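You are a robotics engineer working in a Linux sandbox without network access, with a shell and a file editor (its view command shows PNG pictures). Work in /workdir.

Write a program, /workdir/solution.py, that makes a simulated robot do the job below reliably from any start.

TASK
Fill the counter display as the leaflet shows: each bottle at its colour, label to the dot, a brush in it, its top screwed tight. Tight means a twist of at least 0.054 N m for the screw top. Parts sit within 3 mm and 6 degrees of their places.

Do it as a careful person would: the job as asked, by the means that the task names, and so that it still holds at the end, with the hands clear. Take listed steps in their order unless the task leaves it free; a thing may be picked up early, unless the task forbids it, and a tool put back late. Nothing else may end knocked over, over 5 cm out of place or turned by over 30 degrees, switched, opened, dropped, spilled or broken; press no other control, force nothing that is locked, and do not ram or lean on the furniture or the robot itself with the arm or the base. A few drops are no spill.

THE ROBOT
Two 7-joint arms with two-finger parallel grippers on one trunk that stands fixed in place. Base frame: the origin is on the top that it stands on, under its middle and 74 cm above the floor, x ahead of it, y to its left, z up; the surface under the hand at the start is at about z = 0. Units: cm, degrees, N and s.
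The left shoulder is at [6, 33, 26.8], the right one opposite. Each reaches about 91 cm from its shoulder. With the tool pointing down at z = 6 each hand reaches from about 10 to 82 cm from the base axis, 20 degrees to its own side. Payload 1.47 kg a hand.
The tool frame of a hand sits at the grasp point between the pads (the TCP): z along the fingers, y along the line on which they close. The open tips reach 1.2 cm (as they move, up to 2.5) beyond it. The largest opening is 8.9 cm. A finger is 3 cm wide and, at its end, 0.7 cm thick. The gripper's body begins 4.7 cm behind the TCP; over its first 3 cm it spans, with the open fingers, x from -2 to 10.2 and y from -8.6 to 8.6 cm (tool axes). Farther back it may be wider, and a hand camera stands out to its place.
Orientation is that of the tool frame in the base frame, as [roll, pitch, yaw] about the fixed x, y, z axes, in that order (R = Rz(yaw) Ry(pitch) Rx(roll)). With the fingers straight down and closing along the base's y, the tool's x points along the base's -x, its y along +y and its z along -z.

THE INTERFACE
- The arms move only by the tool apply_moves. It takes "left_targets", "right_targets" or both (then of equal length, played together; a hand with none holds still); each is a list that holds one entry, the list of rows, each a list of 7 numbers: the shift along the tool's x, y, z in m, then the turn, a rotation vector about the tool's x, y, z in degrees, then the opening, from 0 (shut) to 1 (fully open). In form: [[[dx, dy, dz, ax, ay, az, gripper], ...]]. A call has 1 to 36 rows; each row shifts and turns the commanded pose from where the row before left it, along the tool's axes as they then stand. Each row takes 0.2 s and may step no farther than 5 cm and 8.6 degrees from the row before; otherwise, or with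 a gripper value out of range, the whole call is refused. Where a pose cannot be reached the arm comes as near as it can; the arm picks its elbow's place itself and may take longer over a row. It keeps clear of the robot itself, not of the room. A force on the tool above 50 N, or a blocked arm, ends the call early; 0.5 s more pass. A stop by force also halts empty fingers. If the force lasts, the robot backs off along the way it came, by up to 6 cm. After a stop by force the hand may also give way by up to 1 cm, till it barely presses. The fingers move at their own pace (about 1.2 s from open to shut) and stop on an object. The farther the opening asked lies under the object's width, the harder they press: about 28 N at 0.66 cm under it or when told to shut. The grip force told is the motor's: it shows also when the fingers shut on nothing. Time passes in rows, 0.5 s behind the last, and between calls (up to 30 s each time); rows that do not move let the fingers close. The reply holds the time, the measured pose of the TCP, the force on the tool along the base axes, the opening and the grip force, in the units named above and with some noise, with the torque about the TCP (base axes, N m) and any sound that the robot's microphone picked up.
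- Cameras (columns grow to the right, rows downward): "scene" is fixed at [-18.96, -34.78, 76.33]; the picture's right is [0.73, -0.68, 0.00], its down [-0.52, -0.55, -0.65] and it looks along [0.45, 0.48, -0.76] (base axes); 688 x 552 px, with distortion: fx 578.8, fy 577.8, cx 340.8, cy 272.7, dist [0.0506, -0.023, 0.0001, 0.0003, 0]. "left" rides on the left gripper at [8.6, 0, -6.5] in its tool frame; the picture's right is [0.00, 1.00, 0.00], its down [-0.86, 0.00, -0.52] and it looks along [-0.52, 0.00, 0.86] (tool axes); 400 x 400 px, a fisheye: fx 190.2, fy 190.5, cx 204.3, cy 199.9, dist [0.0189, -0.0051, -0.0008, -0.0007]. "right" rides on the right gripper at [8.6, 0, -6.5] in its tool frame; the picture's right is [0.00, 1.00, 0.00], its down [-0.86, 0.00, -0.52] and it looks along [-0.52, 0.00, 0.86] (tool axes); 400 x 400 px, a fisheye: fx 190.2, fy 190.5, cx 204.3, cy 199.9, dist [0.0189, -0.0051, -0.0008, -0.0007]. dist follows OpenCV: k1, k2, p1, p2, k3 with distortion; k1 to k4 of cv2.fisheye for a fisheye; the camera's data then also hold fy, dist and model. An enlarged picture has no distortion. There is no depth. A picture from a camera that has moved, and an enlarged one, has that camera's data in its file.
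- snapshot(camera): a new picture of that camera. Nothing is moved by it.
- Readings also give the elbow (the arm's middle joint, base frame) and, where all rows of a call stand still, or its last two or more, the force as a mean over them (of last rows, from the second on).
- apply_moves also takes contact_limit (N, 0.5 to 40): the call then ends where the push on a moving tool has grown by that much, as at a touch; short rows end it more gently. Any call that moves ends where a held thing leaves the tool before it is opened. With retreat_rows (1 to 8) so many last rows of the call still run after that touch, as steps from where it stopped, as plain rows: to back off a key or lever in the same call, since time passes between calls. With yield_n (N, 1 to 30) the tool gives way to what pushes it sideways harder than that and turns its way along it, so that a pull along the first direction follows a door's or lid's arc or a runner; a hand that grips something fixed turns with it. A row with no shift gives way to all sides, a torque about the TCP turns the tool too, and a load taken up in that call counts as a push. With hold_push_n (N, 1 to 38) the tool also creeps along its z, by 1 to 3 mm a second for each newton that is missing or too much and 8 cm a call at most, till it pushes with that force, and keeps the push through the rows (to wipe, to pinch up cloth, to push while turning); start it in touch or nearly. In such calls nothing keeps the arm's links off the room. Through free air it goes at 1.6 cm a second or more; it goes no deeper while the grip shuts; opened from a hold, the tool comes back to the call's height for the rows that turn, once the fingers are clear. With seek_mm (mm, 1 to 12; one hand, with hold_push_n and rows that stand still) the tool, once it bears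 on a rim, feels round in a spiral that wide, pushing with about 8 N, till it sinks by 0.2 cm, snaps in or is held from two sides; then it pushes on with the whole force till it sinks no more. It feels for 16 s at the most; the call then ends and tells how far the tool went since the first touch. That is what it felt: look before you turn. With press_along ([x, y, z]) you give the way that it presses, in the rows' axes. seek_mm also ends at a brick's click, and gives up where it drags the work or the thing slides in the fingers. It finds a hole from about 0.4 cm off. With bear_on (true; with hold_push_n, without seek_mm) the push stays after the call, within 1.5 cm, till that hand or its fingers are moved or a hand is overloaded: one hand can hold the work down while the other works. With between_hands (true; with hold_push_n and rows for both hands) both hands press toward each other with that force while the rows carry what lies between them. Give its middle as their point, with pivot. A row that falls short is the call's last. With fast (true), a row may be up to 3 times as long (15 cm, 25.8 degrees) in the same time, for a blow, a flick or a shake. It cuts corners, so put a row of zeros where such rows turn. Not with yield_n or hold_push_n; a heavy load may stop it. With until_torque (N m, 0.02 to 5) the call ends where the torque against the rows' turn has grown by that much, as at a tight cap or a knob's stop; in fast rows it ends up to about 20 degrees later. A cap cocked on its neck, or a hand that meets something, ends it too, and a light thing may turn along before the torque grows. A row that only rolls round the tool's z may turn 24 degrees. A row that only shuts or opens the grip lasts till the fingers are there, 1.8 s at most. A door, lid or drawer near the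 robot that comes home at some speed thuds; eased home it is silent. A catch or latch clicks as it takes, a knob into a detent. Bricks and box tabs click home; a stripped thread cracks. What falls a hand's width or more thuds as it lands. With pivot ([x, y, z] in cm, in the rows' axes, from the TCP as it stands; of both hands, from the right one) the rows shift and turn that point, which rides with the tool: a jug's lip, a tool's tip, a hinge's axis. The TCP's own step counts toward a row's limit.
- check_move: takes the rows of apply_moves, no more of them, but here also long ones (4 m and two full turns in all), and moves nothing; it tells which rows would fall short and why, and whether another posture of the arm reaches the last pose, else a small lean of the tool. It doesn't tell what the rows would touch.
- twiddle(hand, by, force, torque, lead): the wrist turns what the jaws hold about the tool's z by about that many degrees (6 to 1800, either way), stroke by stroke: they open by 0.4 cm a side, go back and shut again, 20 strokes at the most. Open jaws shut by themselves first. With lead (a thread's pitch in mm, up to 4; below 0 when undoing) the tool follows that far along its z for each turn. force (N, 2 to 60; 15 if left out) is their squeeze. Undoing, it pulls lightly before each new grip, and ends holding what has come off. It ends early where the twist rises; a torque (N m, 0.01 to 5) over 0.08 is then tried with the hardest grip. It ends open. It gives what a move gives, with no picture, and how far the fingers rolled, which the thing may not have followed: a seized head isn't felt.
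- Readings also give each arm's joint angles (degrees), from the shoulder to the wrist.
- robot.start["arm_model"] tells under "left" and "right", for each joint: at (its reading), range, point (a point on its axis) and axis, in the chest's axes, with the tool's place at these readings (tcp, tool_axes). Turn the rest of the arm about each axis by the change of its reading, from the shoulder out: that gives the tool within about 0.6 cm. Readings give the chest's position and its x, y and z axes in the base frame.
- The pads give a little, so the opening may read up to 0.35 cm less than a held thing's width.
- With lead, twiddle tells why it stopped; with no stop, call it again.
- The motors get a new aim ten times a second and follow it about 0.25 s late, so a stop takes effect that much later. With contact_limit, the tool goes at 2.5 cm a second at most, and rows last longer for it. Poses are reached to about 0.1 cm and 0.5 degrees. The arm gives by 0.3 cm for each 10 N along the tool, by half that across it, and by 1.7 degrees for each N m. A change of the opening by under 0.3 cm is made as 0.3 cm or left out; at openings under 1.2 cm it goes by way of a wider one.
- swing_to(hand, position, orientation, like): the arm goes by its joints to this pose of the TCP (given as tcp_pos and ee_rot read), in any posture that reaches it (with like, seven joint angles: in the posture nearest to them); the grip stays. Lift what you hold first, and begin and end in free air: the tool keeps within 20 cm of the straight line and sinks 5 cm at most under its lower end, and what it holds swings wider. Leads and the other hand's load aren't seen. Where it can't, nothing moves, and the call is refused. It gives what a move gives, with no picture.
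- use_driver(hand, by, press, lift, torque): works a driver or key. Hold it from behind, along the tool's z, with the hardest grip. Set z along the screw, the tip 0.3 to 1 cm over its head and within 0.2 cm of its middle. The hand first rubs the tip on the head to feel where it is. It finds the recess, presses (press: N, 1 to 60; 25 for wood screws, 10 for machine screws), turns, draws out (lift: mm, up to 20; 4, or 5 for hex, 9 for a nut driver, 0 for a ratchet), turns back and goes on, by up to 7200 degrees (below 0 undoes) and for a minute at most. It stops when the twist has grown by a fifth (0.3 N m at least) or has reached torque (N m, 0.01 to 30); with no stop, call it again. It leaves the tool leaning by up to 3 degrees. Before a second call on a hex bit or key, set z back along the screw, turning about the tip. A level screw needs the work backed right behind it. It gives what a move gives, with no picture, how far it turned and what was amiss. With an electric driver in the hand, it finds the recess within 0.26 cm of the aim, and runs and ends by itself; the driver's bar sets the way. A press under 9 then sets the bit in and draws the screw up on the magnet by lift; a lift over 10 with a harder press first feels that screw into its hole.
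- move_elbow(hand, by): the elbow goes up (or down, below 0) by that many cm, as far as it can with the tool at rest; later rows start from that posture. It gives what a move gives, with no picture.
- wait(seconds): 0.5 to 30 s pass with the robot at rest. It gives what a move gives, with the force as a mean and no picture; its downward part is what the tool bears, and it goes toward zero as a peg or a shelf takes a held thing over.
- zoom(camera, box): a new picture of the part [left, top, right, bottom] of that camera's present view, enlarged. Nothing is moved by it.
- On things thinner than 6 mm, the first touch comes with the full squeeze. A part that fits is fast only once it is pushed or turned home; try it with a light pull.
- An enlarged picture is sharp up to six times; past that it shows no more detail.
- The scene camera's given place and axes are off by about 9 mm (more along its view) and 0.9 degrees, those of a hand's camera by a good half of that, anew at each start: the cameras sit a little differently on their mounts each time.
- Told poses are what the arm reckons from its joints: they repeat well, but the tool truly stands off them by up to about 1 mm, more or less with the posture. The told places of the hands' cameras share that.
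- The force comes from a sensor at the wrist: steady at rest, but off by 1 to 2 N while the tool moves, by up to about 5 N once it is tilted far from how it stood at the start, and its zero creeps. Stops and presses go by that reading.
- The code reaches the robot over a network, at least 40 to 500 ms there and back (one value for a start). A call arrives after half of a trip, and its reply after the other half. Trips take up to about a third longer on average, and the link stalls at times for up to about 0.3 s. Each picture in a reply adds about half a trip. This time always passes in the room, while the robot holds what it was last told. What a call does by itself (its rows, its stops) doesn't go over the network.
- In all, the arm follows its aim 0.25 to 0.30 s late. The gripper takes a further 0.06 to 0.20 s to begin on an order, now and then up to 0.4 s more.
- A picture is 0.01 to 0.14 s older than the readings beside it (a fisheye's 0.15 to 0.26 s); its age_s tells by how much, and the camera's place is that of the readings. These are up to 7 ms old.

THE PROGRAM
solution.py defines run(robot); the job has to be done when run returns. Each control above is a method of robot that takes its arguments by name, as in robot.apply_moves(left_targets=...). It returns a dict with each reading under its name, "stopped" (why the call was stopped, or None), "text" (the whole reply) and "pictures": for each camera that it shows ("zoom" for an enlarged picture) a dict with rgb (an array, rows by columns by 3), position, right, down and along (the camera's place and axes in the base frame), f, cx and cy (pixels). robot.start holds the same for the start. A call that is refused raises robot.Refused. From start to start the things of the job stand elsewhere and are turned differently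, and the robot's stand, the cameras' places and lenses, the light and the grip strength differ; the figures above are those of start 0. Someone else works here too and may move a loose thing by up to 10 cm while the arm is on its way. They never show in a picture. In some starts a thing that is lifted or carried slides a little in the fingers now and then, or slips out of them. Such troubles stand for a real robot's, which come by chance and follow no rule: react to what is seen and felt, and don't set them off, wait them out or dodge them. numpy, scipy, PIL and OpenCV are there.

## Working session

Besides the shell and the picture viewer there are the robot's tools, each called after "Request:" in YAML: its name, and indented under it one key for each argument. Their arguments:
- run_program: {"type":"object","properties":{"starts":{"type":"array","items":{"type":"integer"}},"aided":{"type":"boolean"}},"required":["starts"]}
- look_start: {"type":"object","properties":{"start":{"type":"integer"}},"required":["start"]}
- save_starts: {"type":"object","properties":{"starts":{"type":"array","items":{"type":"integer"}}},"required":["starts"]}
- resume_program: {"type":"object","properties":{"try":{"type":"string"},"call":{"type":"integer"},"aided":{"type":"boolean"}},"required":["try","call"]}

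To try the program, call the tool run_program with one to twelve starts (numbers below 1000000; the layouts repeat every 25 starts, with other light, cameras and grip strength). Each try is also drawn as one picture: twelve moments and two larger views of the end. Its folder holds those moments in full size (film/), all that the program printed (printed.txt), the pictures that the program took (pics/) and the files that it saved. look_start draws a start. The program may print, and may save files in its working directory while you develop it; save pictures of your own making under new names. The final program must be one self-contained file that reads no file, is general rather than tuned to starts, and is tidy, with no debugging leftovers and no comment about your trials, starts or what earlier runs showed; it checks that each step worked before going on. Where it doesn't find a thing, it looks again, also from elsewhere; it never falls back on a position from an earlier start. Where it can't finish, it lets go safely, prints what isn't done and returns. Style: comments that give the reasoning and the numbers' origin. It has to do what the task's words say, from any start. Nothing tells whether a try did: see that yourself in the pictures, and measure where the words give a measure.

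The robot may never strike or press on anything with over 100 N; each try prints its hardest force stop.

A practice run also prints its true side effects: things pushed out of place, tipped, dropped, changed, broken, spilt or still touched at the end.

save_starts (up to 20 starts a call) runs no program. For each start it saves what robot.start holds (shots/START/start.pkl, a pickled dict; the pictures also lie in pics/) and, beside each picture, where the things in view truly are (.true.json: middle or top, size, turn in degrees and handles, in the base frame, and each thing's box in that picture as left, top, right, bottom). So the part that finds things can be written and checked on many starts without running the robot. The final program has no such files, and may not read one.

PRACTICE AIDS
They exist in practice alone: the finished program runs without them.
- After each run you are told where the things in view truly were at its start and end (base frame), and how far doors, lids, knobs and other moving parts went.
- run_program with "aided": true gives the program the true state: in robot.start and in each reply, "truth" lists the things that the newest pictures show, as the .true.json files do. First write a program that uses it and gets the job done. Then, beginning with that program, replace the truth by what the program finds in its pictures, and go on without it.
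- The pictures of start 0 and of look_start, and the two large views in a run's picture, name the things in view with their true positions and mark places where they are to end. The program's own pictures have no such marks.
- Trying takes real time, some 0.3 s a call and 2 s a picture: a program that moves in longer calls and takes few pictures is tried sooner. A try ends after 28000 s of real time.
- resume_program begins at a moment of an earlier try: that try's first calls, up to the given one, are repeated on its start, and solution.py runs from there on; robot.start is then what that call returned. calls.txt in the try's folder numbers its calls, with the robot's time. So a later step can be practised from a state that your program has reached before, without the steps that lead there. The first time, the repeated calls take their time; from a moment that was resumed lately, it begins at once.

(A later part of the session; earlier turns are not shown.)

```bash
cd /workdir/src; wc -l *.py; cat 66_close.py
```

```text
    42 00_head.py
   150 10_geometry.py
    76 15_things.py
   130 20_picture.py
   110 25_fitting.py
   158 30_arm.py
   149 40_hand.py
   480 50_room.py
    75 60_display.py
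    61 65_map.py
   248 66_close.py
    54 67_card.py
   274 70_eyes.py
   412 80_plan.py
   437 85_work.py
   303 90_job.py
  3159 total
# ======================================================================================
# Small things in enlarged pictures: what they are, where, and which way round
# ======================================================================================

def cylinder(radius, bottom, top):
    return np.vstack([circle(radius, bottom), circle(radius, top)])


# The convex part of each thing that stands out (of a bottle, the polish in its glass),
# and the faint parts that tell its ends apart.
CORES = {"bottle": box_corners((2.44, 2.44, 3.06)) + (0, 0, 1.83),
         "top": cylinder(TOP_WIDTH / 2, 0, TOP_LENGTH),
         "brush": cylinder(HEAD_WIDTH / 2, BRUSH_LENGTH - 1, BRUSH_LENGTH),
         "card": box_corners((CARD_LENGTH, CARD_THICKNESS, 9.8)) + (0, 0, 6.1)}
STEMS = {"bottle": cylinder(0.65, 3.7, BOTTLE_HEIGHT), "brush": cylinder(STEM_RADIUS, 0, 4.2)}

# How a thing can rest with its core over the origin, and the yaws that look different.
LYING = {"bottle": Pose((-1.83, 0, BOTTLE_WIDTH / 2), rot("y", 90)),
         "top": Pose((-TOP_LENGTH / 2, 0, TOP_WIDTH / 2), rot("y", 90)),
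         "brush": Pose((-4.7, 0, 0.15), rot("y", 84))}
ON_EDGE = Pose((-1.83, 0, BOTTLE_DIAGONAL / 2), rot("y", 90) @ rot("z", 45))
STANCES = [("bottle", Pose(), range(0, 90, 10)), ("bottle", LYING["bottle"], range(0, 360, 10)),
           ("bottle", ON_EDGE, range(0, 360, 10)), ("brush", LYING["brush"], range(0, 360, 6)),
           ("top", Pose(), [0]), ("top", LYING["top"], range(0, 180, 10))]


class View:
    """An enlarged picture, with what is known of the room taken out of it."""

    def __init__(self, picture, things):
        self.picture = picture
        self.foreign = picture.tinted.copy()    # 1 on what is neither the table nor a block
        known = np.zeros(self.foreign.shape, bool)
        for thing in things:
            for pose, size, _ in thing.boxes():
                if thing.kind in BLOCKS:
                    self.take_out(pose, vec(*size), thing.kind != "display")
                else:
                    known |= picture.cover(pose, size)
            for dot in DOTS if thing.kind == "display" else ():
                known |= picture.cover(thing.pose @ Pose(dot), vec(2, 2, 0) * DOT_RADIUS)
        self.unknown = np.where(known, np.float32(0.3), self.foreign)

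    def take_out(self, pose, size, is_wooden):
        """Each face has a light of its own. The rack's holes and the display are dark."""
        picture, eye = self.picture, pose.local(self.picture.camera.p)
        bright = picture.logs.max(axis=2)
        for axis in np.eye(3)[np.abs(eye) > size / 2]:
            face = pose @ Pose(np.sign(eye) * axis * size / 2)
            inner, outer = (picture.cover(face, size * (1 - axis) + more) for more in (0, 1))
            if inner.any():
                excess = bright - np.median(bright[inner])
                other = (picture.unlike(np.median(picture.tint[inner], axis=0)) * (excess > -0.7)
                         if is_wooden else np.clip(2 * excess - 0.8, 0, 1))
                self.foreign[outer] = np.minimum(self.foreign, other)[outer]


def upper_face(thing):
    heights = thing.pose.at(CORES[thing.kind])[:, 2]
    return CORES[thing.kind][heights > heights.mean() - 0.3]


def far_edges(picture, points, normals):
    """The edges of an upper face, but for those under which the thing's side is seen."""
    downward = picture.project(points - UP) - picture.project(points)
    pixels_to_cm = picture.focal[0] / picture.camera.local(points)[:, 2]
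    return np.sum(downward * normals, axis=1) < 0.15 * pixels_to_cm


def match_shape(views, thing, part, turns, reach):
    """The score and pose, near a thing's own, at which a part of it fits the views best."""
    pitch, half = 0.1, 60
    middle = thing.pose.at(part.mean(axis=0))
    points = patch(middle, reach + 6, pitch, middle[2])
    shown = [np.where(view.picture.inside(view.picture.project(points)),
                      view.picture.sample(view.unknown, points), 0.3) for view in views]
    stem = [STEMS[thing.kind]] if thing.kind in STEMS and thing.base is None else []
    stance = thing.pose.shifted(-middle * (1, 1, 0))

    def shadow(parts, pose, eye):
        mask = np.zeros((2 * half + 1,) * 2, np.float32)
        for corners in parts:
            rays = pose.at(corners) - eye
            on_plane = eye + rays * (middle[2] - eye[2]) / rays[:, 2:]
            cells = (on_plane - middle)[:, 1::-1] / pitch + half
            cv2.fillConvexPoly(mask, cv2.convexHull(np.int32(cells * 8)), 1, shift=3)
        return mask

    def scores(yaw):
        pose, total = upright(middle * (1, 1, 0), yaw) @ stance, 0.0
        for view, image in zip(views, shown):
            plain = shadow([part] + stem, pose, view.picture.camera.p)
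            whole = shadow([CORES[thing.kind]] + stem, pose, view.picture.camera.p)
            rim = cv2.dilate(whole, np.ones((3, 3)), iterations=4) - whole
            total = total + correlate(image, contrast(plain + whole, rim)) / len(views)
        return total

    score, place = best_place(points, scores, turns, middle, reach)
    return score, place @ stance


def locate(views, thing, turns=(-10, 0, 10), reach=1.0):
    """How well a small thing fits near its supposed pose, from 0 to 1, and its pose there.

    Upright sides mirror the ground: a bottle's always, the others' in some light.
    """
    is_bottle = thing.kind == "bottle"
    is_round = not is_bottle and abs(thing.pose.R[2, 2]) > 0.9
    whole, upper, found = CORES[thing.kind], upper_face(thing), []
    for part in [upper] if is_bottle else [whole, upper] if is_round else [whole]:
        score, pose = match_shape(views, thing, part, [0] if is_round else turns, reach)
        pose, fitting, growth = fit_outline([(view.picture, view.foreign) for view in views], part,
                                            pose, 2 if is_round else 3,
                                            counts=far_edges if is_bottle else None)
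        found.append(((score + fitting * (abs(growth) < 0.12)) / 2, pose))
    return max(found, key=lambda pair: pair[0])


def locate_card(picture, card):
    """The card is found by its wooden rest, as its own white may stand against the leaflet."""
    def beside_card(picture, points, _):
        corners = picture.project(card.pose.at(CORES["card"]))
        hull = cv2.convexHull(np.float32(corners))
        return vec(*[cv2.pointPolygonTest(hull, pixel, True) < -8
                     for pixel in picture.project(points).tolist()]) > 0

    warm = np.clip((picture.tint[..., 1] - picture.table[0][1] - 0.15) / 0.35, 0, 1)
    middle, size, _ = SHAPES["rest"][0]
    pose, fitting, _ = fit_outline([(picture, np.float32(warm))], box_corners(size) + middle,
                                   card.base.pose, 3, (1.0, 0.6, 0.3, 0.2, 0.12), beside_card)
    return fitting, pose @ card.base.pose.inverse() @ card.pose


def locate_held_brush(picture, hold):
    """A brush's pose in the tool frame, as it may have tilted about its head.

    Its stem is an even grey, unlike what is beside it, and ends in black bristles.
    """
    pose, head = picture.tool @ hold, UP * (BRUSH_LENGTH - 0.5)
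    eye = pose.local(picture.camera.p)
    # Within 20 degrees of its axis the head hides the stem; past 65 a tilt hardly shows.
    slant = norm(eye[:2]) / (eye[2] - BRISTLES)
    if not 0.36 < slant < 2.1:
        return hold
    ways = vec(np.cross(hold.R[1], UP), hold.R[1])      # along the pads, and across them
    shifts = 0.04 * grid(np.arange(-60, 61), np.arange(-20, 21)).reshape(-1, 2)
    axes = unit(head - UP * BRISTLES - shifts @ ways)
    sideways = unit(np.cross(axes, eye - head))
    ends = head - (head[2] - BRISTLES) * axes + STEM_RADIUS * np.cross(sideways, axes)

    def colours(heights, offsets):
        return picture.sample(picture.logs, pose.at(
            ends[:, None, None] + axes[:, None, None] * vec(*heights)[:, None, None]
            + sideways[:, None, None] * vec(*offsets)[:, None]))

    stem, beside = (colours(np.arange(0.12, 2.2, 0.25), offsets)
                    for offsets in ((-0.1, 0, 0.1), (-0.26, 0.26)))
    bristles = colours((-0.15, -0.3, -0.5), (-0.08, 0, 0.08))
    step = np.minimum(stem[:, :3].min(axis=(1, 2, 3)) - bristles.max(axis=(1, 2, 3)), 0.8)
    flanks = np.minimum(np.abs(beside - stem[:, :, ::2]).max(axis=3), 0.3)
    uneven = np.abs(stem - np.median(stem, axis=1, keepdims=True)).max(axis=3)
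    scores = (step + 2 * flanks.mean(axis=(1, 2))
              - np.mean(2 * uneven + np.ptp(stem, axis=3), axis=(1, 2)))
    scores[~picture.inside(picture.project(pose.at(ends - 0.6 * axes)), 8)] = 0
    if scores.max() < 0.7:      # a stem scores 0.8 or more
        return hold
    best = (scores > scores.max() - 0.08) & (norm(shifts - shifts[scores.argmax()]) < 0.3)
    along, across = shifts[best].mean(axis=0)
    dbg("held brush", scores.max(), along, across, slant)  # DBG
    # A slide in the fingers looks like a tilt along the pads; 0.25 cm of it is allowed for.
    shift = vec(along * (abs(along) > 0.25 * slant), across) @ ways
    tilt = turn(np.degrees(np.cross(shift, UP)) / (head[2] - BRISTLES))
    return hold @ Pose(head - tilt @ head, tilt)


def is_toppled(thing):
    return thing.kind != "top" and not thing.pose.is_upright


def recognise(views, near, reach):
    """How well the likeliest small thing about a place on the ground fits, and that thing."""
    found = []
    for kind, stance, yaws in STANCES:
        score, pose = locate(views, Thing(kind, stance.shifted(near)), yaws, reach)
        found.append((score, Thing(kind, pose)))
    dbg("recognise", near, np.array([score for score, _ in found]))  # DBG
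    # From above, a standing bottle looks much like a lying one, which is far less likely.
    return max(found, key=lambda pair: pair[0] - 0.08 * is_toppled(pair[1]))


def inked(picture, face):
    """How much fine dark print a face bears: 1 or more on a label, under 0.4 on glass."""
    steps = np.linspace(-0.78, 0.78, 48)
    bright = picture.sample(picture.logs, face.at(grid(steps, steps, [0])[:, :, 0])).mean(axis=2)
    lines = cv2.morphologyEx(cv2.blur(bright, (1, 5)), cv2.MORPH_BLACKHAT, np.ones((1, 17)))
    return float(lines.mean()) / 0.06


def hollow(picture, face):
    """How much darker a bore is than its rim: 1 or more at a top's open end."""
    bore, rim = (picture.sample(picture.logs, face.at(circle(radius, 0))).mean(axis=1)
                 for radius in (0.45, 0.78))
    return float(np.median(rim - bore)) / 0.22


END_FOR_END = Pose((0, 0, TOP_LENGTH), rot("y", 180))

# The turns that leave a thing's shape as it is, the face (z outward) that tells them apart,
# and the measure of what marks that face.
MARKS = {"bottle": ([upright((0, 0, 0), 90 * k) for k in range(4)],
                    Pose((0, -BOTTLE_WIDTH / 2, 2.15), rot("x", 90)), inked),
         "top": ([Pose(), END_FOR_END], Pose((0, 0, 0), rot("x", 180)), hollow)}


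def faces(thing):
    turns, face, _ = MARKS[thing.kind]
    return [thing.pose @ turned @ face for turned in turns]


def read_marks(view, thing):
    """Note what a view shows of a thing's faces. Tells if that turned the thing's frame."""
    if thing.kind not in MARKS:
        return False
    turns, _, measure = MARKS[thing.kind]
    # A top's rim is so narrow that its place has to be taken from this very picture.
    seen = Thing("top", locate([view], thing)[1]) if thing.kind == "top" else thing
    for k, face in enumerate(faces(seen)):
        if unit(view.picture.camera.p - face.p) @ face.R[:, 2] > 0.33:
            thing.marks[k] = np.fmax(thing.marks[k], measure(view.picture, face))
    best = int(np.nan_to_num(thing.marks, nan=0.5).argmax())
    thing.pose, thing.marks = thing.pose @ turns[best], np.roll(thing.marks, -best)
    return best != 0


def colour_at(picture, points):
    """A colour as its way from grey, at most 1 long and free of the picture's own cast."""
    tint = np.median(picture.sample(picture.tint, points), axis=0) - picture.table[0] + TABLE_TINT
    away = (tint - GREY_TINT) * (1.15, 1.0)
    return away / (norm(away) + 0.3)


def polish_colour(picture, bottle):
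    if not bottle.pose.is_upright:  # near its foot, where no label covers the polish
        return colour_at(picture, bottle.pose.at((0, 0, 0.75)) + circle(0.25, 1.2))
    upper = bottle.pose.at(upper_face(bottle))
    return colour_at(picture, upper.mean(axis=0) + circle(0.98, 0))
```

```bash
cd /workdir/src; cat 15_things.py 70_eyes.py
```

```text
# ======================================================================================
# The things of the job. Their sizes were measured in enlarged pictures.
# ======================================================================================

# Each thing's frame has its origin under its middle and z along its upright axis. A
# bottle's label and the card's print face -y. The display's origin lies under the middle
# of its row of dots, which runs along x; the pockets and the slot lie behind it, at +y.
DISPLAY_TOP = 2.2
DOT_RADIUS = 0.9
DOTS = vec(*[(5.0 * (k - 2.5), 0.0, DISPLAY_TOP) for k in range(6)])
POCKETS = DOTS + (0.0, 3.2, -1.0)   # the middles of their floors
SLOT = vec(0.0, 7.42, 0.8)
RACK_TOP, REST_TOP = 5.0, 1.8
CARD_SEAT = vec(0.0, 0.0, 0.6)      # the floor of the rest's slot
RACK_HOLES = vec(*[(3.5 * i, 4.0 * j, 0.8) for i in (-1, 0, 1) for j in (-0.5, 0.5)])

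BOTTLE_WIDTH, BOTTLE_DIAGONAL, BOTTLE_HEIGHT = 2.8, 3.55, 4.9
NECK_WIDTH, NECK_FROM = 1.3, 3.7
TOP_WIDTH, TOP_LENGTH = 1.9, 3.4
HEAD_WIDTH, BRUSH_LENGTH, STEM_RADIUS, BRISTLES = 1.2, 5.2, 0.17, 1.2
CARD_LENGTH, CARD_THICKNESS, CARD_HEIGHT = 16.0, 0.2, 11.0
WIDTHS = {"bottle": BOTTLE_WIDTH, "top": TOP_WIDTH, "brush": HEAD_WIDTH, "card": CARD_THICKNESS}
LENGTHS = {"bottle": BOTTLE_HEIGHT, "top": TOP_LENGTH}
BLOCKS = ("display", "rack", "rest")

# Boxes as (middle, size, rounding of the upright edges).
SHAPES = {
    "display": [((0, 3.3, 1.1), (32, 10, DISPLAY_TOP), 0)],
    "rack": [((0, 0, 2.5), (11.5, 8, RACK_TOP), 0)],
    "rest": [((0, 0, 0.9), (18, 5, REST_TOP), 0)],
    "card": [((0, 0, 5.5), (CARD_LENGTH, CARD_THICKNESS, CARD_HEIGHT), 0)],
    "bottle": [((0, 0, 1.85), (BOTTLE_WIDTH, BOTTLE_WIDTH, 3.7), 0.3),
               ((0, 0, 4.3), (1.4, 1.4, 1.2), 0.7)],
    "brush": [((0, 0, 4.7), (HEAD_WIDTH, HEAD_WIDTH, 1.0), 0.6),
              ((0, 0, 2.1), (0.4, 0.4, 4.2), 0.2)],
    "top": [((0, 0, 1.7), (TOP_WIDTH, TOP_WIDTH, TOP_LENGTH), 0.95)],
}

# Balls (x, y, z, radius) that cover a thing while it is carried.
LOAD_BALLS = {
    "card": [(x, 0, z, 1.0) for x in np.linspace(-7.3, 7.3, 7) for z in (0.8, 4, 7, 10.2)],
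    "bottle": [(0, 0, 1.7, 2.3), (0, 0, 4.2, 0.9)],
    "brush": [(0, 0, z, 0.6) for z in (0.5, 2, 3.4, 4.7)],
    "top": [(0, 0, 1.0, 1.3), (0, 0, 2.4, 1.3)],
}


class Thing:
    def __init__(self, kind, pose, base=None):
        self.kind, self.pose = kind, pose
        self.base = base        # the rack, rest or display in which it sits
        self.home = None        # the number of its pocket, once it is in the display
        self.colour = None
        self.turned, self.is_tight = 0.0, False     # how far a top is screwed on
        self.troubles = 0
        self.has_stayed = False     # it seemed to be gone, but a better view found it in place
        # How plainly each side shows its label or open end (see MARKS); NaN till it is seen.
        self.marks = np.full({"bottle": 4, "top": 2}.get(kind, 1), np.nan)

    @property
    def is_oriented(self):
        return self.marks[0] >= 1 or not np.isnan(self.marks[1:]).any()

    @property
    def is_fallen_card(self):
        return self.kind == "card" and self.pose.R[2, 2] < 0.99

    def boxes(self):
        return [(self.pose @ Pose(middle), size, rounding)
                for middle, size, rounding in SHAPES[self.kind]]

    @property
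    def middle(self):
        return self.pose.at(SHAPES[self.kind][0][0])


# ======================================================================================
# Looking: where to hold a camera, and what its pictures add to the room
# ======================================================================================

SIGHT_LINES = [UP] + [level(yaw) * np.cos(np.radians(rise)) + UP * np.sin(np.radians(rise))
                      for rise in (72, 55, 40) for yaw in range(0, 360, 20)]
# Bottles and tops fit by 0.75 or more, a riser's leg by 0.65 at most. A brush's bristles
# hardly show, but nothing else fits its shape by more than 0.5.
GOOD_FIT = {"bottle": 0.69, "top": 0.69, "brush": 0.55}


def from_above(line):
    return np.degrees(np.arccos(min(line[2], 1.0))) / 12


def sight_of(thing):
    """The middle and the radius of a picture in which a thing can be measured."""
    if thing.kind == "card":
        return thing.base.middle, 10
    return thing.pose.at(CORES[thing.kind].mean(axis=0)), 4


class Eyes:
    def __init__(self, room, mover):
        self.room, self.mover = room, mover
        self.forget()

    def forget(self):
        self.survey = []    # whole pictures of the table as it stands now
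        self.dot_colours = [[] for _ in DOTS]

    def take_up(self, options, target, skip=(), sight=True):
        """Bring a hand to the best of (cost, (hand, pose)) that sees the target."""
        skip = [*skip, *(thing for thing in self.room.things
                         if Solids(thing.boxes()).distance(target) < 1)]
        obstacles = {hand: self.mover.obstacles(hand, target) for hand in self.room.hands}
        screens = {hand: self.mover.obstacles(hand, target, skip) for hand in self.room.hands}

        def solve(option):
            hand, pose = option
            if pose.p[2] - 2.5 < TRAVEL_FLOOR + 1:
                return None
            for cost, posture, _ in obstacles[hand].postures([pose], self.mover.balls(hand), 2):
                if not sight or screens[hand].sees(posture, pose.at(hand.mount.place), target):
                    return cost, (hand, posture, pose)
            return None

        options = [(cost + self.mover.cost_of(option[0]), option) for cost, option in options]
        for hand, posture, pose in itertools.islice(ranked(options, solve), 3):
            try:
                self.mover.go(hand, posture, pose, target)
                hand.move(pose, rest=0)
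                return hand
            except Trouble:
                dbg("view failed", _sys.exc_info()[1])  # DBG
                continue
        return None

    def look_from(self, cameras, target, skip=(), hands=None, sight=True):
        """Hold a camera at the best of (cost, place), with the target clear of the fingers."""
        options = []
        costs, places = vec(*[cost for cost, _ in cameras]), vec(*[p for _, p in cameras])
        for hand in hands or self.room.hands:
            if norm((target - hand.arm.shoulder)[:2]) > 85:
                continue
            for yaw, tilt in itertools.product(range(0, 360, 30), (10, -15, 35)):
                R = tool_down(yaw, tilt)
                right, down, along = ((target - places) @ R @ CAMERA_AXES).T
                sideways, upward = np.degrees(np.arctan2([right, -down], along))
                # The fingertips come into view 7 degrees under the picture's middle, and
                # the fisheye grows blurred toward its edge.
                cost = costs + (abs(tilt - 10) + np.hypot(sideways, upward)) / 80
                options += [(cost[i], (hand, Pose(places[i] - R @ hand.mount.place, R)))
                            for i in np.flatnonzero((np.abs(sideways) < 30) & (upward > 4)
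                                                    & (upward < 38))]
        return self.take_up(options, target, skip, sight)

    def close_up(self, target, radius, cost_of_line, skip=()):
        """An enlarged picture, along the best line of sight that a camera can take up."""
        cameras = [(cost_of_line(line) + more, target + (15 + radius + 8 * more) * line)
                   for line in SIGHT_LINES for more in (0, 1) if cost_of_line(line) < 5]
        hand = cameras and self.look_from(cameras, target, skip)
        return hand.zoom(target, radius) if hand else None

    def overview(self, x, y, height=38.0, hands=None):
        """Add a whole picture from about this place, looking down."""
        cameras = [(norm(vec(*shift)) / 6, vec(x, y, height) + shift)
                   for shift in itertools.product((0, 6), (-6, 0, 6), (0, 6))]
        hand = self.look_from(cameras, vec(x, y, 0), hands=hands, sight=False)
        return hand and self.add(hand.snapshot())

    def add(self, picture):
        self.survey.append(picture)
        # The walls can't stand nearer than the table reaches.
        points = grid(np.arange(5, 45, 2), np.arange(-120, 121), [0])[:, :, 0]
        seen = points[0, picture.sample(picture.bare, points).mean(axis=0) > 0.25, 1]
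        self.room.sides = [min([self.room.sides[0], *seen + 1]),
                           max([self.room.sides[1], *seen - 1])]
        return picture

    def find_display(self, before=None):
        """The display's pose, from anywhere on the table or from near where it was before."""
        y0 = 0 if before is None else before.p[1]
        yaws = range(0, 360, 4) if before is None else before.yaw + np.arange(-60, 61, 3)
        for x, y in ((30, 0), (30, 25), (30, -25), (15, 15), (15, -15), (40, 0)):
            picture = self.overview(x, y0 + y)
            pose = picture and search_display(picture, vec(22, y0 + y, 0), 32, yaws)
            if pose is not None and before is None:
                return pose
            if pose is not None:
                picture = self.close_up(pose.at((0, 0, DISPLAY_TOP)), 15,
                                        lambda line: from_above(line) / 2 + 2 * line @ pose.R[:, 1],
                                        self.room.things)
                dots = measure_dots(picture, pose, 1.5) if picture else {}
                if len(dots) > 3 and self.are_right(picture, dots):
                    return display_from_dots(dots, pose)
        raise Trouble("the display is not to be seen")

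    def are_right(self, picture, dots):
        """A display that was moved by a whole pitch shows other colours at the same places."""
        return all(norm(colour_at(picture, dot + circle(0.4, 0))
                        - np.median(self.dot_colours[k], axis=0)) < 0.4 for k, dot in dots.items())

    def learn_camera(self, hand, display):
        """Fit a camera's mount to the dots.

        Turning the hand shows where the camera sits beside the tool's axis, two heights
        show how far back, and going along the row shows how it is turned.
        """
        sightings = []
        for along, height, turned in ((-4, 15, -135), (4, 15, -45), (-4, 15, 45), (4, 15, 135),
                                      (-17, 28, 120), (17, 28, 60), (0, 28, -60)):
            middle = display.at((along, 1.5, 0))
            outward = heading(display.p - hand.arm.shoulder)
            options = [(distance / 2 + abs(more) / 10,
                        (hand, Pose(middle + distance * level(outward + way) + UP * height,
                                    tool_down(outward + turned + more))))
                       for distance in (0, 4, 8, 12) for way in (0, -60, 60, 180)
                       for more in (0, -20, 20) if distance or not way]
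            if self.take_up(options, display.at((0, 0, DISPLAY_TOP)), sight=False) is None:
                continue
            whole = self.add(hand.snapshot())
            rough = search_display(whole, display.p, 2.5, display.yaw + np.arange(-8, 9, 4))
            picture = hand.zoom(display.at((0, 0, DISPLAY_TOP)), 15)
            if rough is None or picture is None:
                continue
            for k, dot in measure_dots(picture, rough, 1.5).items():
                sightings.append((picture, k, picture.project(dot)))
                self.dot_colours[k].append(colour_at(picture, dot + circle(0.4, 0)))
        if (len({picture for picture, _, _ in sightings}) < 4
                or len({k for _, k, _ in sightings}) < len(DOTS)):
            raise Trouble(f"the {hand.side} camera saw too few dots")
        display, miss = calibrate(hand.mount, sightings, display)
        dbg("mount", hand.side, hand.mount.place, hand.mount.twist, display.p, display.yaw, len(sightings), round(miss, 3))  # DBG
        if miss > 0.06:
            raise Trouble(f"the {hand.side} camera's views of the dots don't agree")
        return display

    def view(self, picture, thing=None):
        """A picture with all that is known taken out of it, but for one thing."""
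        others = [other for other in self.room.things if other is not thing]
        return picture and View(picture, others)

    def examine(self, spot, reach):
        """The unknown small thing within some reach of a spot, or None."""
        spot = self.room.ground(spot)
        target, radius = spot + UP * 1.7, reach + 3
        views = [self.view(self.close_up(target, radius, from_above))]
        if views[0] is None:
            return None
        score, thing = recognise(views, spot, reach)
        first = unit(views[0].picture.camera.p - spot)
        if score > 0.45 and (score < 0.75 or first[2] < 0.85 or is_toppled(thing)):
            second = self.close_up(target, radius,
                                   lambda line: from_above(line) / 2 + 4 * (line @ first > 0.9))
            views += [self.view(second)] if second else []
            score, thing = recognise(views, spot, reach)
        if score < GOOD_FIT[thing.kind] or self.room.ground(thing.middle)[2] != spot[2]:
            return None
        if thing.kind == "bottle":
            thing.colour = polish_colour(views[0].picture, thing)
        for view in views:
            read_marks(view, thing)
        return thing

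    def examine_card(self, card, near):
        """Look for the card in the whole pictures; if it has fallen there, note its pose."""
        score, pose = search_card(self.survey, near)
        dbg("card search", score, (pose @ CARD_MIDDLE).p)  # DBG
        if score < 0.25:    # a fallen card scores 0.4 or more
            return
        before, card.pose = card.pose, pose
        pictures = [self.close_up(card.middle, 13, from_above),
                    self.close_up(card.middle, 13, lambda line: 8 * abs(line[2] - 0.7) + line[0])]
        pictures = [picture for picture in pictures if picture]
        fitting, card.pose = fit_card(pictures, pose) if pictures else (0.0, before)
        dbg("card fit", fitting, card.middle, card.pose.R[2, 2], truth_of("card", card.middle))  # DBG
        if fitting < 0.8 or not card.is_fallen_card:
            card.pose = before
        elif card.pose.R[:, 0] @ before.R[:, 0] < 0:    # its two faces look alike
            card.pose = card.pose @ upright((0, 0, 0), 180)

    def confirm(self, view, thing):
        """Measure a thing again where it is supposed to be."""
        if view is None:
            raise Missing(thing, thing.middle)
        steepness = unit(view.picture.camera.p - thing.middle)[2]
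        if thing.kind == "card":
            score, pose = locate_card(view.picture, thing)
        elif thing.kind == "bottle":
            score, pose = locate([view], thing, [0], 0.2)
        else:
            score, pose = locate([view], thing)
        dbg("confirm", thing.kind, score, pose.p - thing.pose.p, pose.gap(thing.pose)[1], steepness)  # DBG
        # Seen from low down, a thing stands against more than the table.
        if score < (0.55 if steepness > 0.65 else 0.35):
            if thing.has_stayed:
                thing.has_stayed = False
                return
            raise Missing(thing, thing.middle)
        if thing.kind == "bottle":
            # Unless the view is steep, the neck hides the edge that tells how far off it is.
            pose = thing.pose.toward(pose, float(np.clip((steepness - 0.82) / 0.12, 0, 1)))
        elif steepness < 0.65 and thing.kind != "card":
            pose = thing.pose.toward(pose, 0.5)
        thing.pose = pose

    def is_in_seat(self, thing):
        """Look from above whether a brush is in its hole, or the card's rest in its place."""
        picture = self.close_up(*sight_of(thing), from_above)
        thing.has_stayed = False
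        try:
            self.confirm(self.view(picture, thing), thing)
        except Missing:
            return False
        return True

    def study(self, thing):
        """Look at a thing until its label or its open end is known."""
        for _ in range(3):
            if thing.is_oriented:
                return
            normals = vec(*[face.R[:, 2] for face in faces(thing)])[np.isnan(thing.marks)]

            def cost_of_line(line):
                facing = normals @ line
                return 5.5 - 3.5 * np.sum(np.minimum(facing[facing > 0.42], 0.6))

            picture = self.close_up(thing.middle, 4.5, cost_of_line)
            if picture is None:
                return
            read_marks(self.view(picture, thing), thing)
            dbg("marks", thing.kind, thing.marks)  # DBG

    def measure_display(self, hand, near):
        """Set the display's pose from the dots that a hand sees about a place in it."""
        display = self.room.all("display")[0]
        dots = {}
        for x, radius in ((near[0], 9), (0.6 * near[0], 15)):
            picture = hand.zoom(display.pose.at((x, 0.5, DISPLAY_TOP)), radius)
            more = measure_dots(picture, display.pose, 0.8) if picture else {}
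            if not self.are_right(picture, more):
                raise Missing(display, display.middle)
            dots.update(more)
            if len(dots) >= 2:
                break
        if not dots:
            hand.failed_postures.append(hand.posture)
            raise Missing(display, display.middle)
        pose = display_from_dots(dots, display.pose)
        dbg("dots", list(dots), pose.local(display.pose.at(near)) - near, wrap(pose.yaw - display.pose.yaw))  # DBG
        self.room.shift(display, pose)
```

View /workdir/view/a.png

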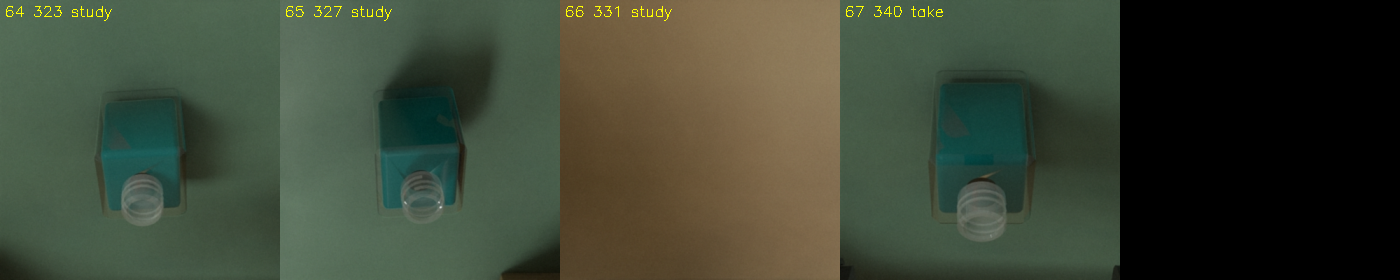

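```bash
cd /workdir/src; sed -n 1,330p 50_room.py
```

```text
# ======================================================================================
# The room, and ways through it
# ======================================================================================

# The robot's own fixed parts: the post with its plate, pole and head, and for each arm
# a flange, a column and the plugs behind it.
POLE = Pose((0, 0, 11), rot("y", -16.7))
FIXTURES = [(Pose((0, 0, 2)), (10, 10, 4), 5), (Pose((0, 0, 6)), (8, 8, 5), 4),
            (Pose((-2, 0, 9.3)), (18, 5.6, 3.6), 0), (POLE @ Pose((0, 0, 35)), (3.4, 3.4, 72), 1.7),
            (Pose((-20, 0, 81)), (16, 16, 12), 0)]
for _y in (-33, 33):
    FIXTURES += [(Pose((6, _y, 0.5)), (12.7, 12.7, 1.0), 6.35),
                 (Pose((6, _y, 8)), (9.4, 9.4, 16), 4.7), (Pose((-1, _y, 3)), (7, 5, 4), 1)]

# The balls (x, y, z, radius) round the post and the columns that the robot won't enter.
GUARDED = vec((0, 0, 3.4, 4.6), (0, 0, 8.2, 2.7),
              *[(*POLE.at((0, 0, z)), 1.4) for z in range(0, 60, 3)],
              *[(6 + x, y, z, radius) for y in (-33, 33) for x, z, radius
                in ((1.6, 6.4, 6.5), (-2.5, 6.4, 6.6), (1.6, 14.2, 5.3), (-0.8, 13.3, 6.2))])

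# The air to leave round each part. The links get most: the robot picks its elbow's place.
FINGER_AIR, BODY_AIR, LINK_AIR, WALL_AIR = 0.1, 0.5, 2.0, 1.5
# The guards are known to about SURE_AIR; where nothing else goes, the robot is asked for less.
ROBOT_AIR, SURE_AIR = -0.4, 0.6
TRAVEL_AIR = 1.5    # added on the way from one place to another
SWING_AIR = 1.5     # a swing strays from the planned way, as the robot picks its own posture
HIGHEST_THING = 12.0
# Away from its work a hand stays over the height of a bottle, as one may have been moved.
TRAVEL_FLOOR = 5.2
# The leaflet's stand and two wooden risers stand along the far side of the table.
FURNITURE_FROM, FURNITURE_HEIGHT, RISER_HEIGHT = 40.0, 28.0, 12.0
FAR_SIDE, NEAR_SIDE = 66.0, -38.0   # a wall stands behind them; the robot's back is unseen


class Furniture:
    """All the space on the far side that no picture has seen through.

    A line of sight is free as far as the table, a known thing or the top of a riser.
    """

    def __init__(self):
        self.corner = vec(FURNITURE_FROM - 12, -110, 0.5)
        self.cells = self.corner + grid(*map(np.arange, (62, 221, FURNITURE_HEIGHT + 12)))
        self.unseen = ((self.cells[..., 0] >= FURNITURE_FROM)
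                       & (self.cells[..., 2] < FURNITURE_HEIGHT))
        self.carve([], [])

    def carve(self, pictures, things):
        for picture in pictures:
            camera = picture.camera
            depth = cv2.erode(picture.bare, np.ones((2, 2))) * 1000
            for pose, size, _ in (box for thing in things for box in thing.boxes()):
                if pose.p[0] > FURNITURE_FROM - 15:
                    behind = np.float32(norm(pose.p - camera.p) + max(size) / 2 + 1)
                    depth = np.maximum(depth, behind * picture.cover(pose, vec(*size) + 1.4))
            cells = self.cells[self.unseen]
            free_to = picture.sample(cv2.erode(depth, np.ones((2, 2))), cells)
            before_wood = picture.sample(picture.wood, cells) > 0.9
            over_riser = before_wood & (cells[:, 2] > RISER_HEIGHT + 1)
            self.unseen[self.unseen] = (free_to < norm(cells - camera.p)) & ~over_riser
        # Small clouds in the air are only where the hands stood in the way of each view.
        parts, _ = ndimage.label(ndimage.binary_opening(self.unseen, np.ones((2, 2, 1))))
        filled = (parts > 0) & (np.bincount(parts.ravel())[parts] > 1000)
        self.field = ndimage.distance_transform_edt(~filled) - 0.8

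    def distance(self, points):
        cells = np.moveaxis(points - self.corner, -1, 0)
        return ndimage.map_coordinates(self.field, cells, order=1, mode="nearest")


class Room:
    """What is known to be in the hands' way."""

    def __init__(self, hands):
        self.hands, self.things = hands, []
        # Nothing is assumed about the room beyond the part of the top that was seen.
        self.sides = [-52.0, 52.0]
        self.furniture = Furniture()

    def all(self, kind):
        return [thing for thing in self.things if thing.kind == kind]

    def shift(self, thing, pose):
        """Note a thing's new pose; what sits in it goes along."""
        for rider in self.things:
            if rider.base is thing:
                rider.pose = pose @ thing.pose.inverse() @ rider.pose
        thing.pose = pose

    def ground(self, point):
        """The place under a point: on the table, or on the top of a block."""
        for block in self.things:
            pose, size, _ = block.boxes()[0]
            if block.kind in BLOCKS and within(pose.local(point), 0, vec(*size[:2]) / 2):
                return vec(point[0], point[1], size[2])
        return point * (1, 1, 0)

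    def other(self, hand):
        return next(other for other in self.hands if other is not hand)

    def parking(self, hand, work):
        """A posture out of the other hand's way: the arm stands up over its base.

        The shoulder is broad, so it turns its narrow side to work that is close by.
        """
        to_work = hand.arm.mirror @ (work - hand.arm.shoulder)
        posture = vec(0, -25, 0, 55, 0, 35, 0)
        parked = np.abs(hand.posture - posture)[1:].max() < 20
        posture[0] = hand.posture[0] if parked else np.clip(hand.posture[0], -90, 90)
        if norm(to_work[:2]) < 28:
            narrow = np.clip(heading(to_work), -170, 170)
            if not parked or abs(narrow - posture[0]) > 12:
                posture[0] = narrow
        return hand.posture if parked and posture[0] == hand.posture[0] else posture

    def distance(self, points, solids, floor):
        """From points to a floor, the walls, the furniture and the given solids."""
        x, y, z = np.moveaxis(points, -1, 0)
        d = np.min([y - self.sides[0], self.sides[1] - y, x - NEAR_SIDE, FAR_SIDE - x], axis=0)
        d = np.min([d - WALL_AIR, z - floor, self.furniture.distance(points)], axis=0)
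        if not self.things:     # before the table is mapped, things may stand anywhere
            d = np.minimum(d, z - HIGHEST_THING)
        low = z < HIGHEST_THING + 10
        if solids is not None and low.any():
            d[low] = np.minimum(d[low], solids.distance(points[low]))
        return d


class Obstacles:
    """The room as one arm meets it, with the other arm in a given posture."""

    fixtures = Solids(FIXTURES)

    def __init__(self, room, hand, other_posture, skip=()):
        self.room, self.hand, self.arm = room, hand, hand.arm
        self.floor, self.robot_air = 0.0, ROBOT_AIR
        boxes = [box for thing in room.things if thing not in skip and thing is not hand.load
                 for box in thing.boxes()]
        self.solids = Solids(boxes) if boxes else None
        other = room.other(hand)
        tcp, R, links = other.arm.forward(other_posture[None])
        balls = hand_balls(FULL_OPENING)[FINGER_BALLS // 2 - 5:]
        if other.load is not None and other.load not in skip:
            balls = with_load(balls, other.load.kind, other.hold)
        self.other = np.vstack([np.c_[links[0], BALLS[:, 3] + GUARD],
                                np.c_[Pose(tcp[0], R[0]).at(balls[:, :3]), balls[:, 3] + 2.0]])
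        self.guarded = np.vstack([GUARDED, self.other])

    def widened(self, robot_air, floor=0.0):
        wider = copy.copy(self)
        wider.floor, wider.robot_air = floor, robot_air
        return wider

    def for_swings(self, more_air=0.0):
        return self.widened(SWING_AIR + more_air, TRAVEL_FLOOR)

    @staticmethod
    def between(points, radii, others, other_radii):
        square = (np.sum(points ** 2, axis=-1)[..., None] - 2 * points @ others.swapaxes(-1, -2)
                  + np.sum(others ** 2, axis=-1)[..., None, :])
        return (np.sqrt(np.abs(square)) - radii[:, None] - other_radii).min(axis=(-1, -2))

    def airs_of(self, points, radii, guards, air):
        """For each set of balls, the spare air in the room and toward the robot's guards."""
        room = np.minimum(self.room.distance(points, self.solids, self.floor) - air,
                          self.fixtures.distance(points) - np.minimum(air, BODY_AIR))
        return ((room - radii).min(axis=-1),
                self.between(points, radii + guards, self.guarded[:, :3], self.guarded[:, 3]))

    def hand_airs(self, tcp, R, balls):
        points = tcp[:, None] + balls[:, :3] @ R.swapaxes(1, 2)
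        air = np.full(len(balls), BODY_AIR)
        air[:FINGER_BALLS] = FINGER_AIR
        return (*self.airs_of(points, balls[:, 3], balls[:, 4], air), points)

    def arm_airs(self, q, balls):
        tcp, R, links = self.arm.forward(q)
        *airs, points = self.hand_airs(tcp, R, balls)
        moving, thick = BALL_LINK >= 3, BALLS[:, 3] + GUARD
        room, robot = np.minimum(
            airs, self.airs_of(links[:, moving], BALLS[moving, 3], GUARD, LINK_AIR))
        robot = np.minimum(robot, self.between(links[:, ~moving], thick[~moving],
                                               self.other[:, :3], self.other[:, 3]))
        ends = [(points, balls[:, 3] + balls[:, 4], 4),
                (links[:, BALL_LINK == 6], thick[BALL_LINK == 6], 3),
                (links[:, BALL_LINK == 5], thick[BALL_LINK == 5], 1)]
        for middles, radii, last_link in ends:
            inner = BALL_LINK <= last_link
            robot = np.minimum(robot, self.between(middles, radii, links[:, inner], thick[inner]))
        return room, robot

    def arm_spare(self, q, balls):
        """The spare air in each posture; below zero, something is too close."""
        room, robot = self.arm_airs(q, balls)
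        return np.minimum(room, 2 * (robot - self.robot_air))

    def sees(self, posture, camera, target):
        """Whether the line of sight passes everything, this arm included."""
        line = np.linspace(target + UP * 0.5, camera, 40)[:-8]
        width = np.full(len(line), 0.4)
        links = self.arm.forward(posture[None])[2][0]
        blocks = [self.fixtures.distance(line).min() - 0.4,
                  self.between(line, width, self.other[:, :3], self.other[:, 3] - GUARD),
                  self.between(line, width, links, BALLS[:, 3])]
        if self.solids is not None:
            blocks.append(self.solids.distance(line).min() - 0.4)
        return min(blocks) > 0

    def dots_in_sight(self, display, tool, balls):
        """How many of the display's dots the hand's camera would see well from a pose."""
        camera = Pose(tool.at(CAMERA_PLACE), tool.R @ CAMERA_AXES)
        dots = display.at(DOTS)
        ways = unit(dots - camera.p)
        dots = dots[(ways @ camera.R[:, 2] > 0.62) & (ways[:, 2] < -0.5)]
        if not len(dots):
            return 0
        ends = dots[:, None] + circle(DOT_RADIUS + 0.15, 0.1, 6)
        lines = np.linspace(ends, camera.p, 40, axis=2)[:, :, 1:-7].reshape(len(dots), -1, 3)
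        past_hand = self.between(lines, np.full(lines.shape[1], 0.1), tool.at(balls[:, :3]),
                                 balls[:, 3])
        return int(np.sum((past_hand > 0) & (self.solids.distance(lines).min(axis=1) > 0)))

    def way_out(self, posture, balls, more_air=0.0):
        """The nearest posture, in a straight line from this one, that has room for a swing."""
        wider = self.for_swings(more_air)
        if wider.arm_spare(posture[None], balls)[0] >= 0:
            return posture
        start = self.arm.pose(posture)
        least = min(0.0, self.arm_spare(posture[None], balls)[0] - 0.05)
        ways = vec(UP, *[unit(level(yaw) + UP * rise)
                         for rise in (1, 0) for yaw in range(0, 360, 30)])
        q = np.tile(posture, (len(ways), 1))
        for distance in range(2, 21, 2):
            reached = self.arm.follow(q, Pose(start.p + distance * ways, start.R))
            fine = (self.arm.slack(reached) > 1) & (np.abs(reached - q).max(axis=1) < 20)
            q, ways = reached[fine], ways[fine]
            fine = self.arm_spare(q, balls) >= least if len(q) else []
            q, ways = q[fine], ways[fine]
            if not len(q):
                return None
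            spare = wider.arm_spare(q, balls)
            if spare.max() >= 0:
                return q[spare.argmax()]
        return None

    def postures(self, poses, balls, count=1):
        """The best postures that lead straight through the poses, as (cost, first, last)."""
        path = along_path(poses, 0.8, 20.0)     # a corner may pass between the fingers' balls
        room, robot, _ = self.hand_airs(np.array([pose.p for pose in path]),
                                        np.array([pose.R for pose in path]), balls)
        if room.min() < 0 or robot.min() < ROBOT_AIR:
            return []
        first = self.arm.inverse(poses[0])
        first = first[self.arm.slack(first) > 3]
        # An upright elbow (third and fifth joint near zero) keeps the arm over the things
        # and clear of the post; a straight wrist or arm makes the joints race, and a wrist
        # that is bent backward has a long way back.
        cost = (np.abs(first[:, [2, 4]]).sum(axis=1) / 120 + np.abs(first[:, 0]) / 400
                + np.maximum(np.abs(first[:, 2]) - 55, 0) / 40
                + np.abs(first - self.hand.posture).max(axis=1) / 500
                + np.clip(25 - first[:, 5], 0, 25) / 10
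                + np.maximum(50 - first[:, 3], 0) / 10)
        for failed in self.hand.failed_postures:
            distance, turned = self.arm.pose(failed).gap(poses[0])
            cost += (5 * np.maximum(1 - np.abs(first - failed).max(axis=1) / 40, 0)
                     + 2 * (distance < HOVER + 1 and turned < 10))
        alive, q = np.arange(len(first)), first
        least = np.tile(vec(1.5, SWING_AIR + 0.5), (len(first), 1))
        path = along_path(poses, 3.0, 20.0)
        for pose in path:
            if not len(alive):
                return []
            reached = self.arm.follow(q, pose)
            fine = (self.arm.slack(reached) > 2) & (np.abs(reached - q).max(axis=1) < 30)
            alive, q = alive[fine], reached[fine]
            if len(alive):
                least[alive] = np.minimum(least[alive], np.transpose(self.arm_airs(q, balls)))
                cost[alive] += np.maximum(10 - self.arm.slack(q), 0) / (10 * len(path))
                fine = np.all(least[alive] >= (0, ROBOT_AIR), axis=1)
                alive, q = alive[fine], q[fine]
        cost = (cost[alive] + (vec(1.5, SWING_AIR + 0.5) - least[alive]) @ (0.8, 1.0)
                + 3 * np.maximum(SURE_AIR - least[alive, 1], 0))
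        best = ((cost[i], first[alive[i]], q[i]) for i in np.argsort(cost)[:count + 1])
        return list(itertools.islice((ends for ends in best if all(
            self.way_out(end, balls) is not None for end in ends[1:len(poses) + 1])), count))

    def free_roll(self, posture, way):
        """How many degrees the tool can turn about a top, one way (1) or the other (-1)."""
        start, q = self.arm.pose(posture), [posture]
        for angle in range(15, 346, 15):
            pose = Pose(start.p, rot("z", -way * angle) @ start.R)
            reached = self.arm.follow(q[-1][None], pose)[0]
            if self.arm.slack(reached) < 1.5 or np.abs(reached - q[-1]).max() > 25:
                break
            q.append(reached)
        balls = hand_balls(TOP_WIDTH + LET_GO["top"])
        spare = self.widened(SURE_AIR).arm_spare(np.array(q), balls)
        return 15 * (np.argmin(np.append(spare >= min(0, spare[0] - 0.05), False)) - 1)

    def route(self, goal, balls, keep_up, seed):
        """Postures that lead from the present one to the goal by straight joint moves.

        keep_up is a direction in the tool frame that has to stay about upright.
        """
        start = self.hand.posture
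        ends = np.array([start, goal])
        end_places, end_axes, _ = self.arm.forward(ends)
        end_spares = self.arm_spare(ends, balls) - 0.1
        # The wrist can't change over to its other side (the sixth joint's sign) without a lean.
        lean = 0.9 if start[5] * goal[5] > 0 and seed < 2 else 0.35
        if keep_up is not None:
            lean = min(lean, (end_axes @ keep_up)[:, 2].min() - 0.05)

        def is_free(a, b):
            q = np.linspace(a, b, int(np.abs(b - a)[:6].max() / 2 + abs(b - a)[6] / 6) + 3)
            tcp, R, _ = self.arm.forward(q)
            if keep_up is not None and (R @ keep_up)[:, 2].min() < lean:
                return False
            # Near either end the way can't be roomier than that end itself.
            gain = 0.1 + 0.1 * np.maximum(-end_spares, 0)
            need = (end_spares + gain * norm(tcp[:, None] - end_places)).min(axis=1)
            need = np.minimum(need, TRAVEL_AIR if seed < 2 else 0.3)
            return all((self.arm_spare(q[part], balls) >= need[part]).all()
                       for part in (np.s_[::5], np.s_[:]))

        def raised(q, by):
            pose = self.arm.pose(q).shifted(by)
            if keep_up is not None and lean > 0.5:
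                now = pose.R @ keep_up
                pose.R = turn(np.degrees(np.cross(now, UP))) @ pose.R
```

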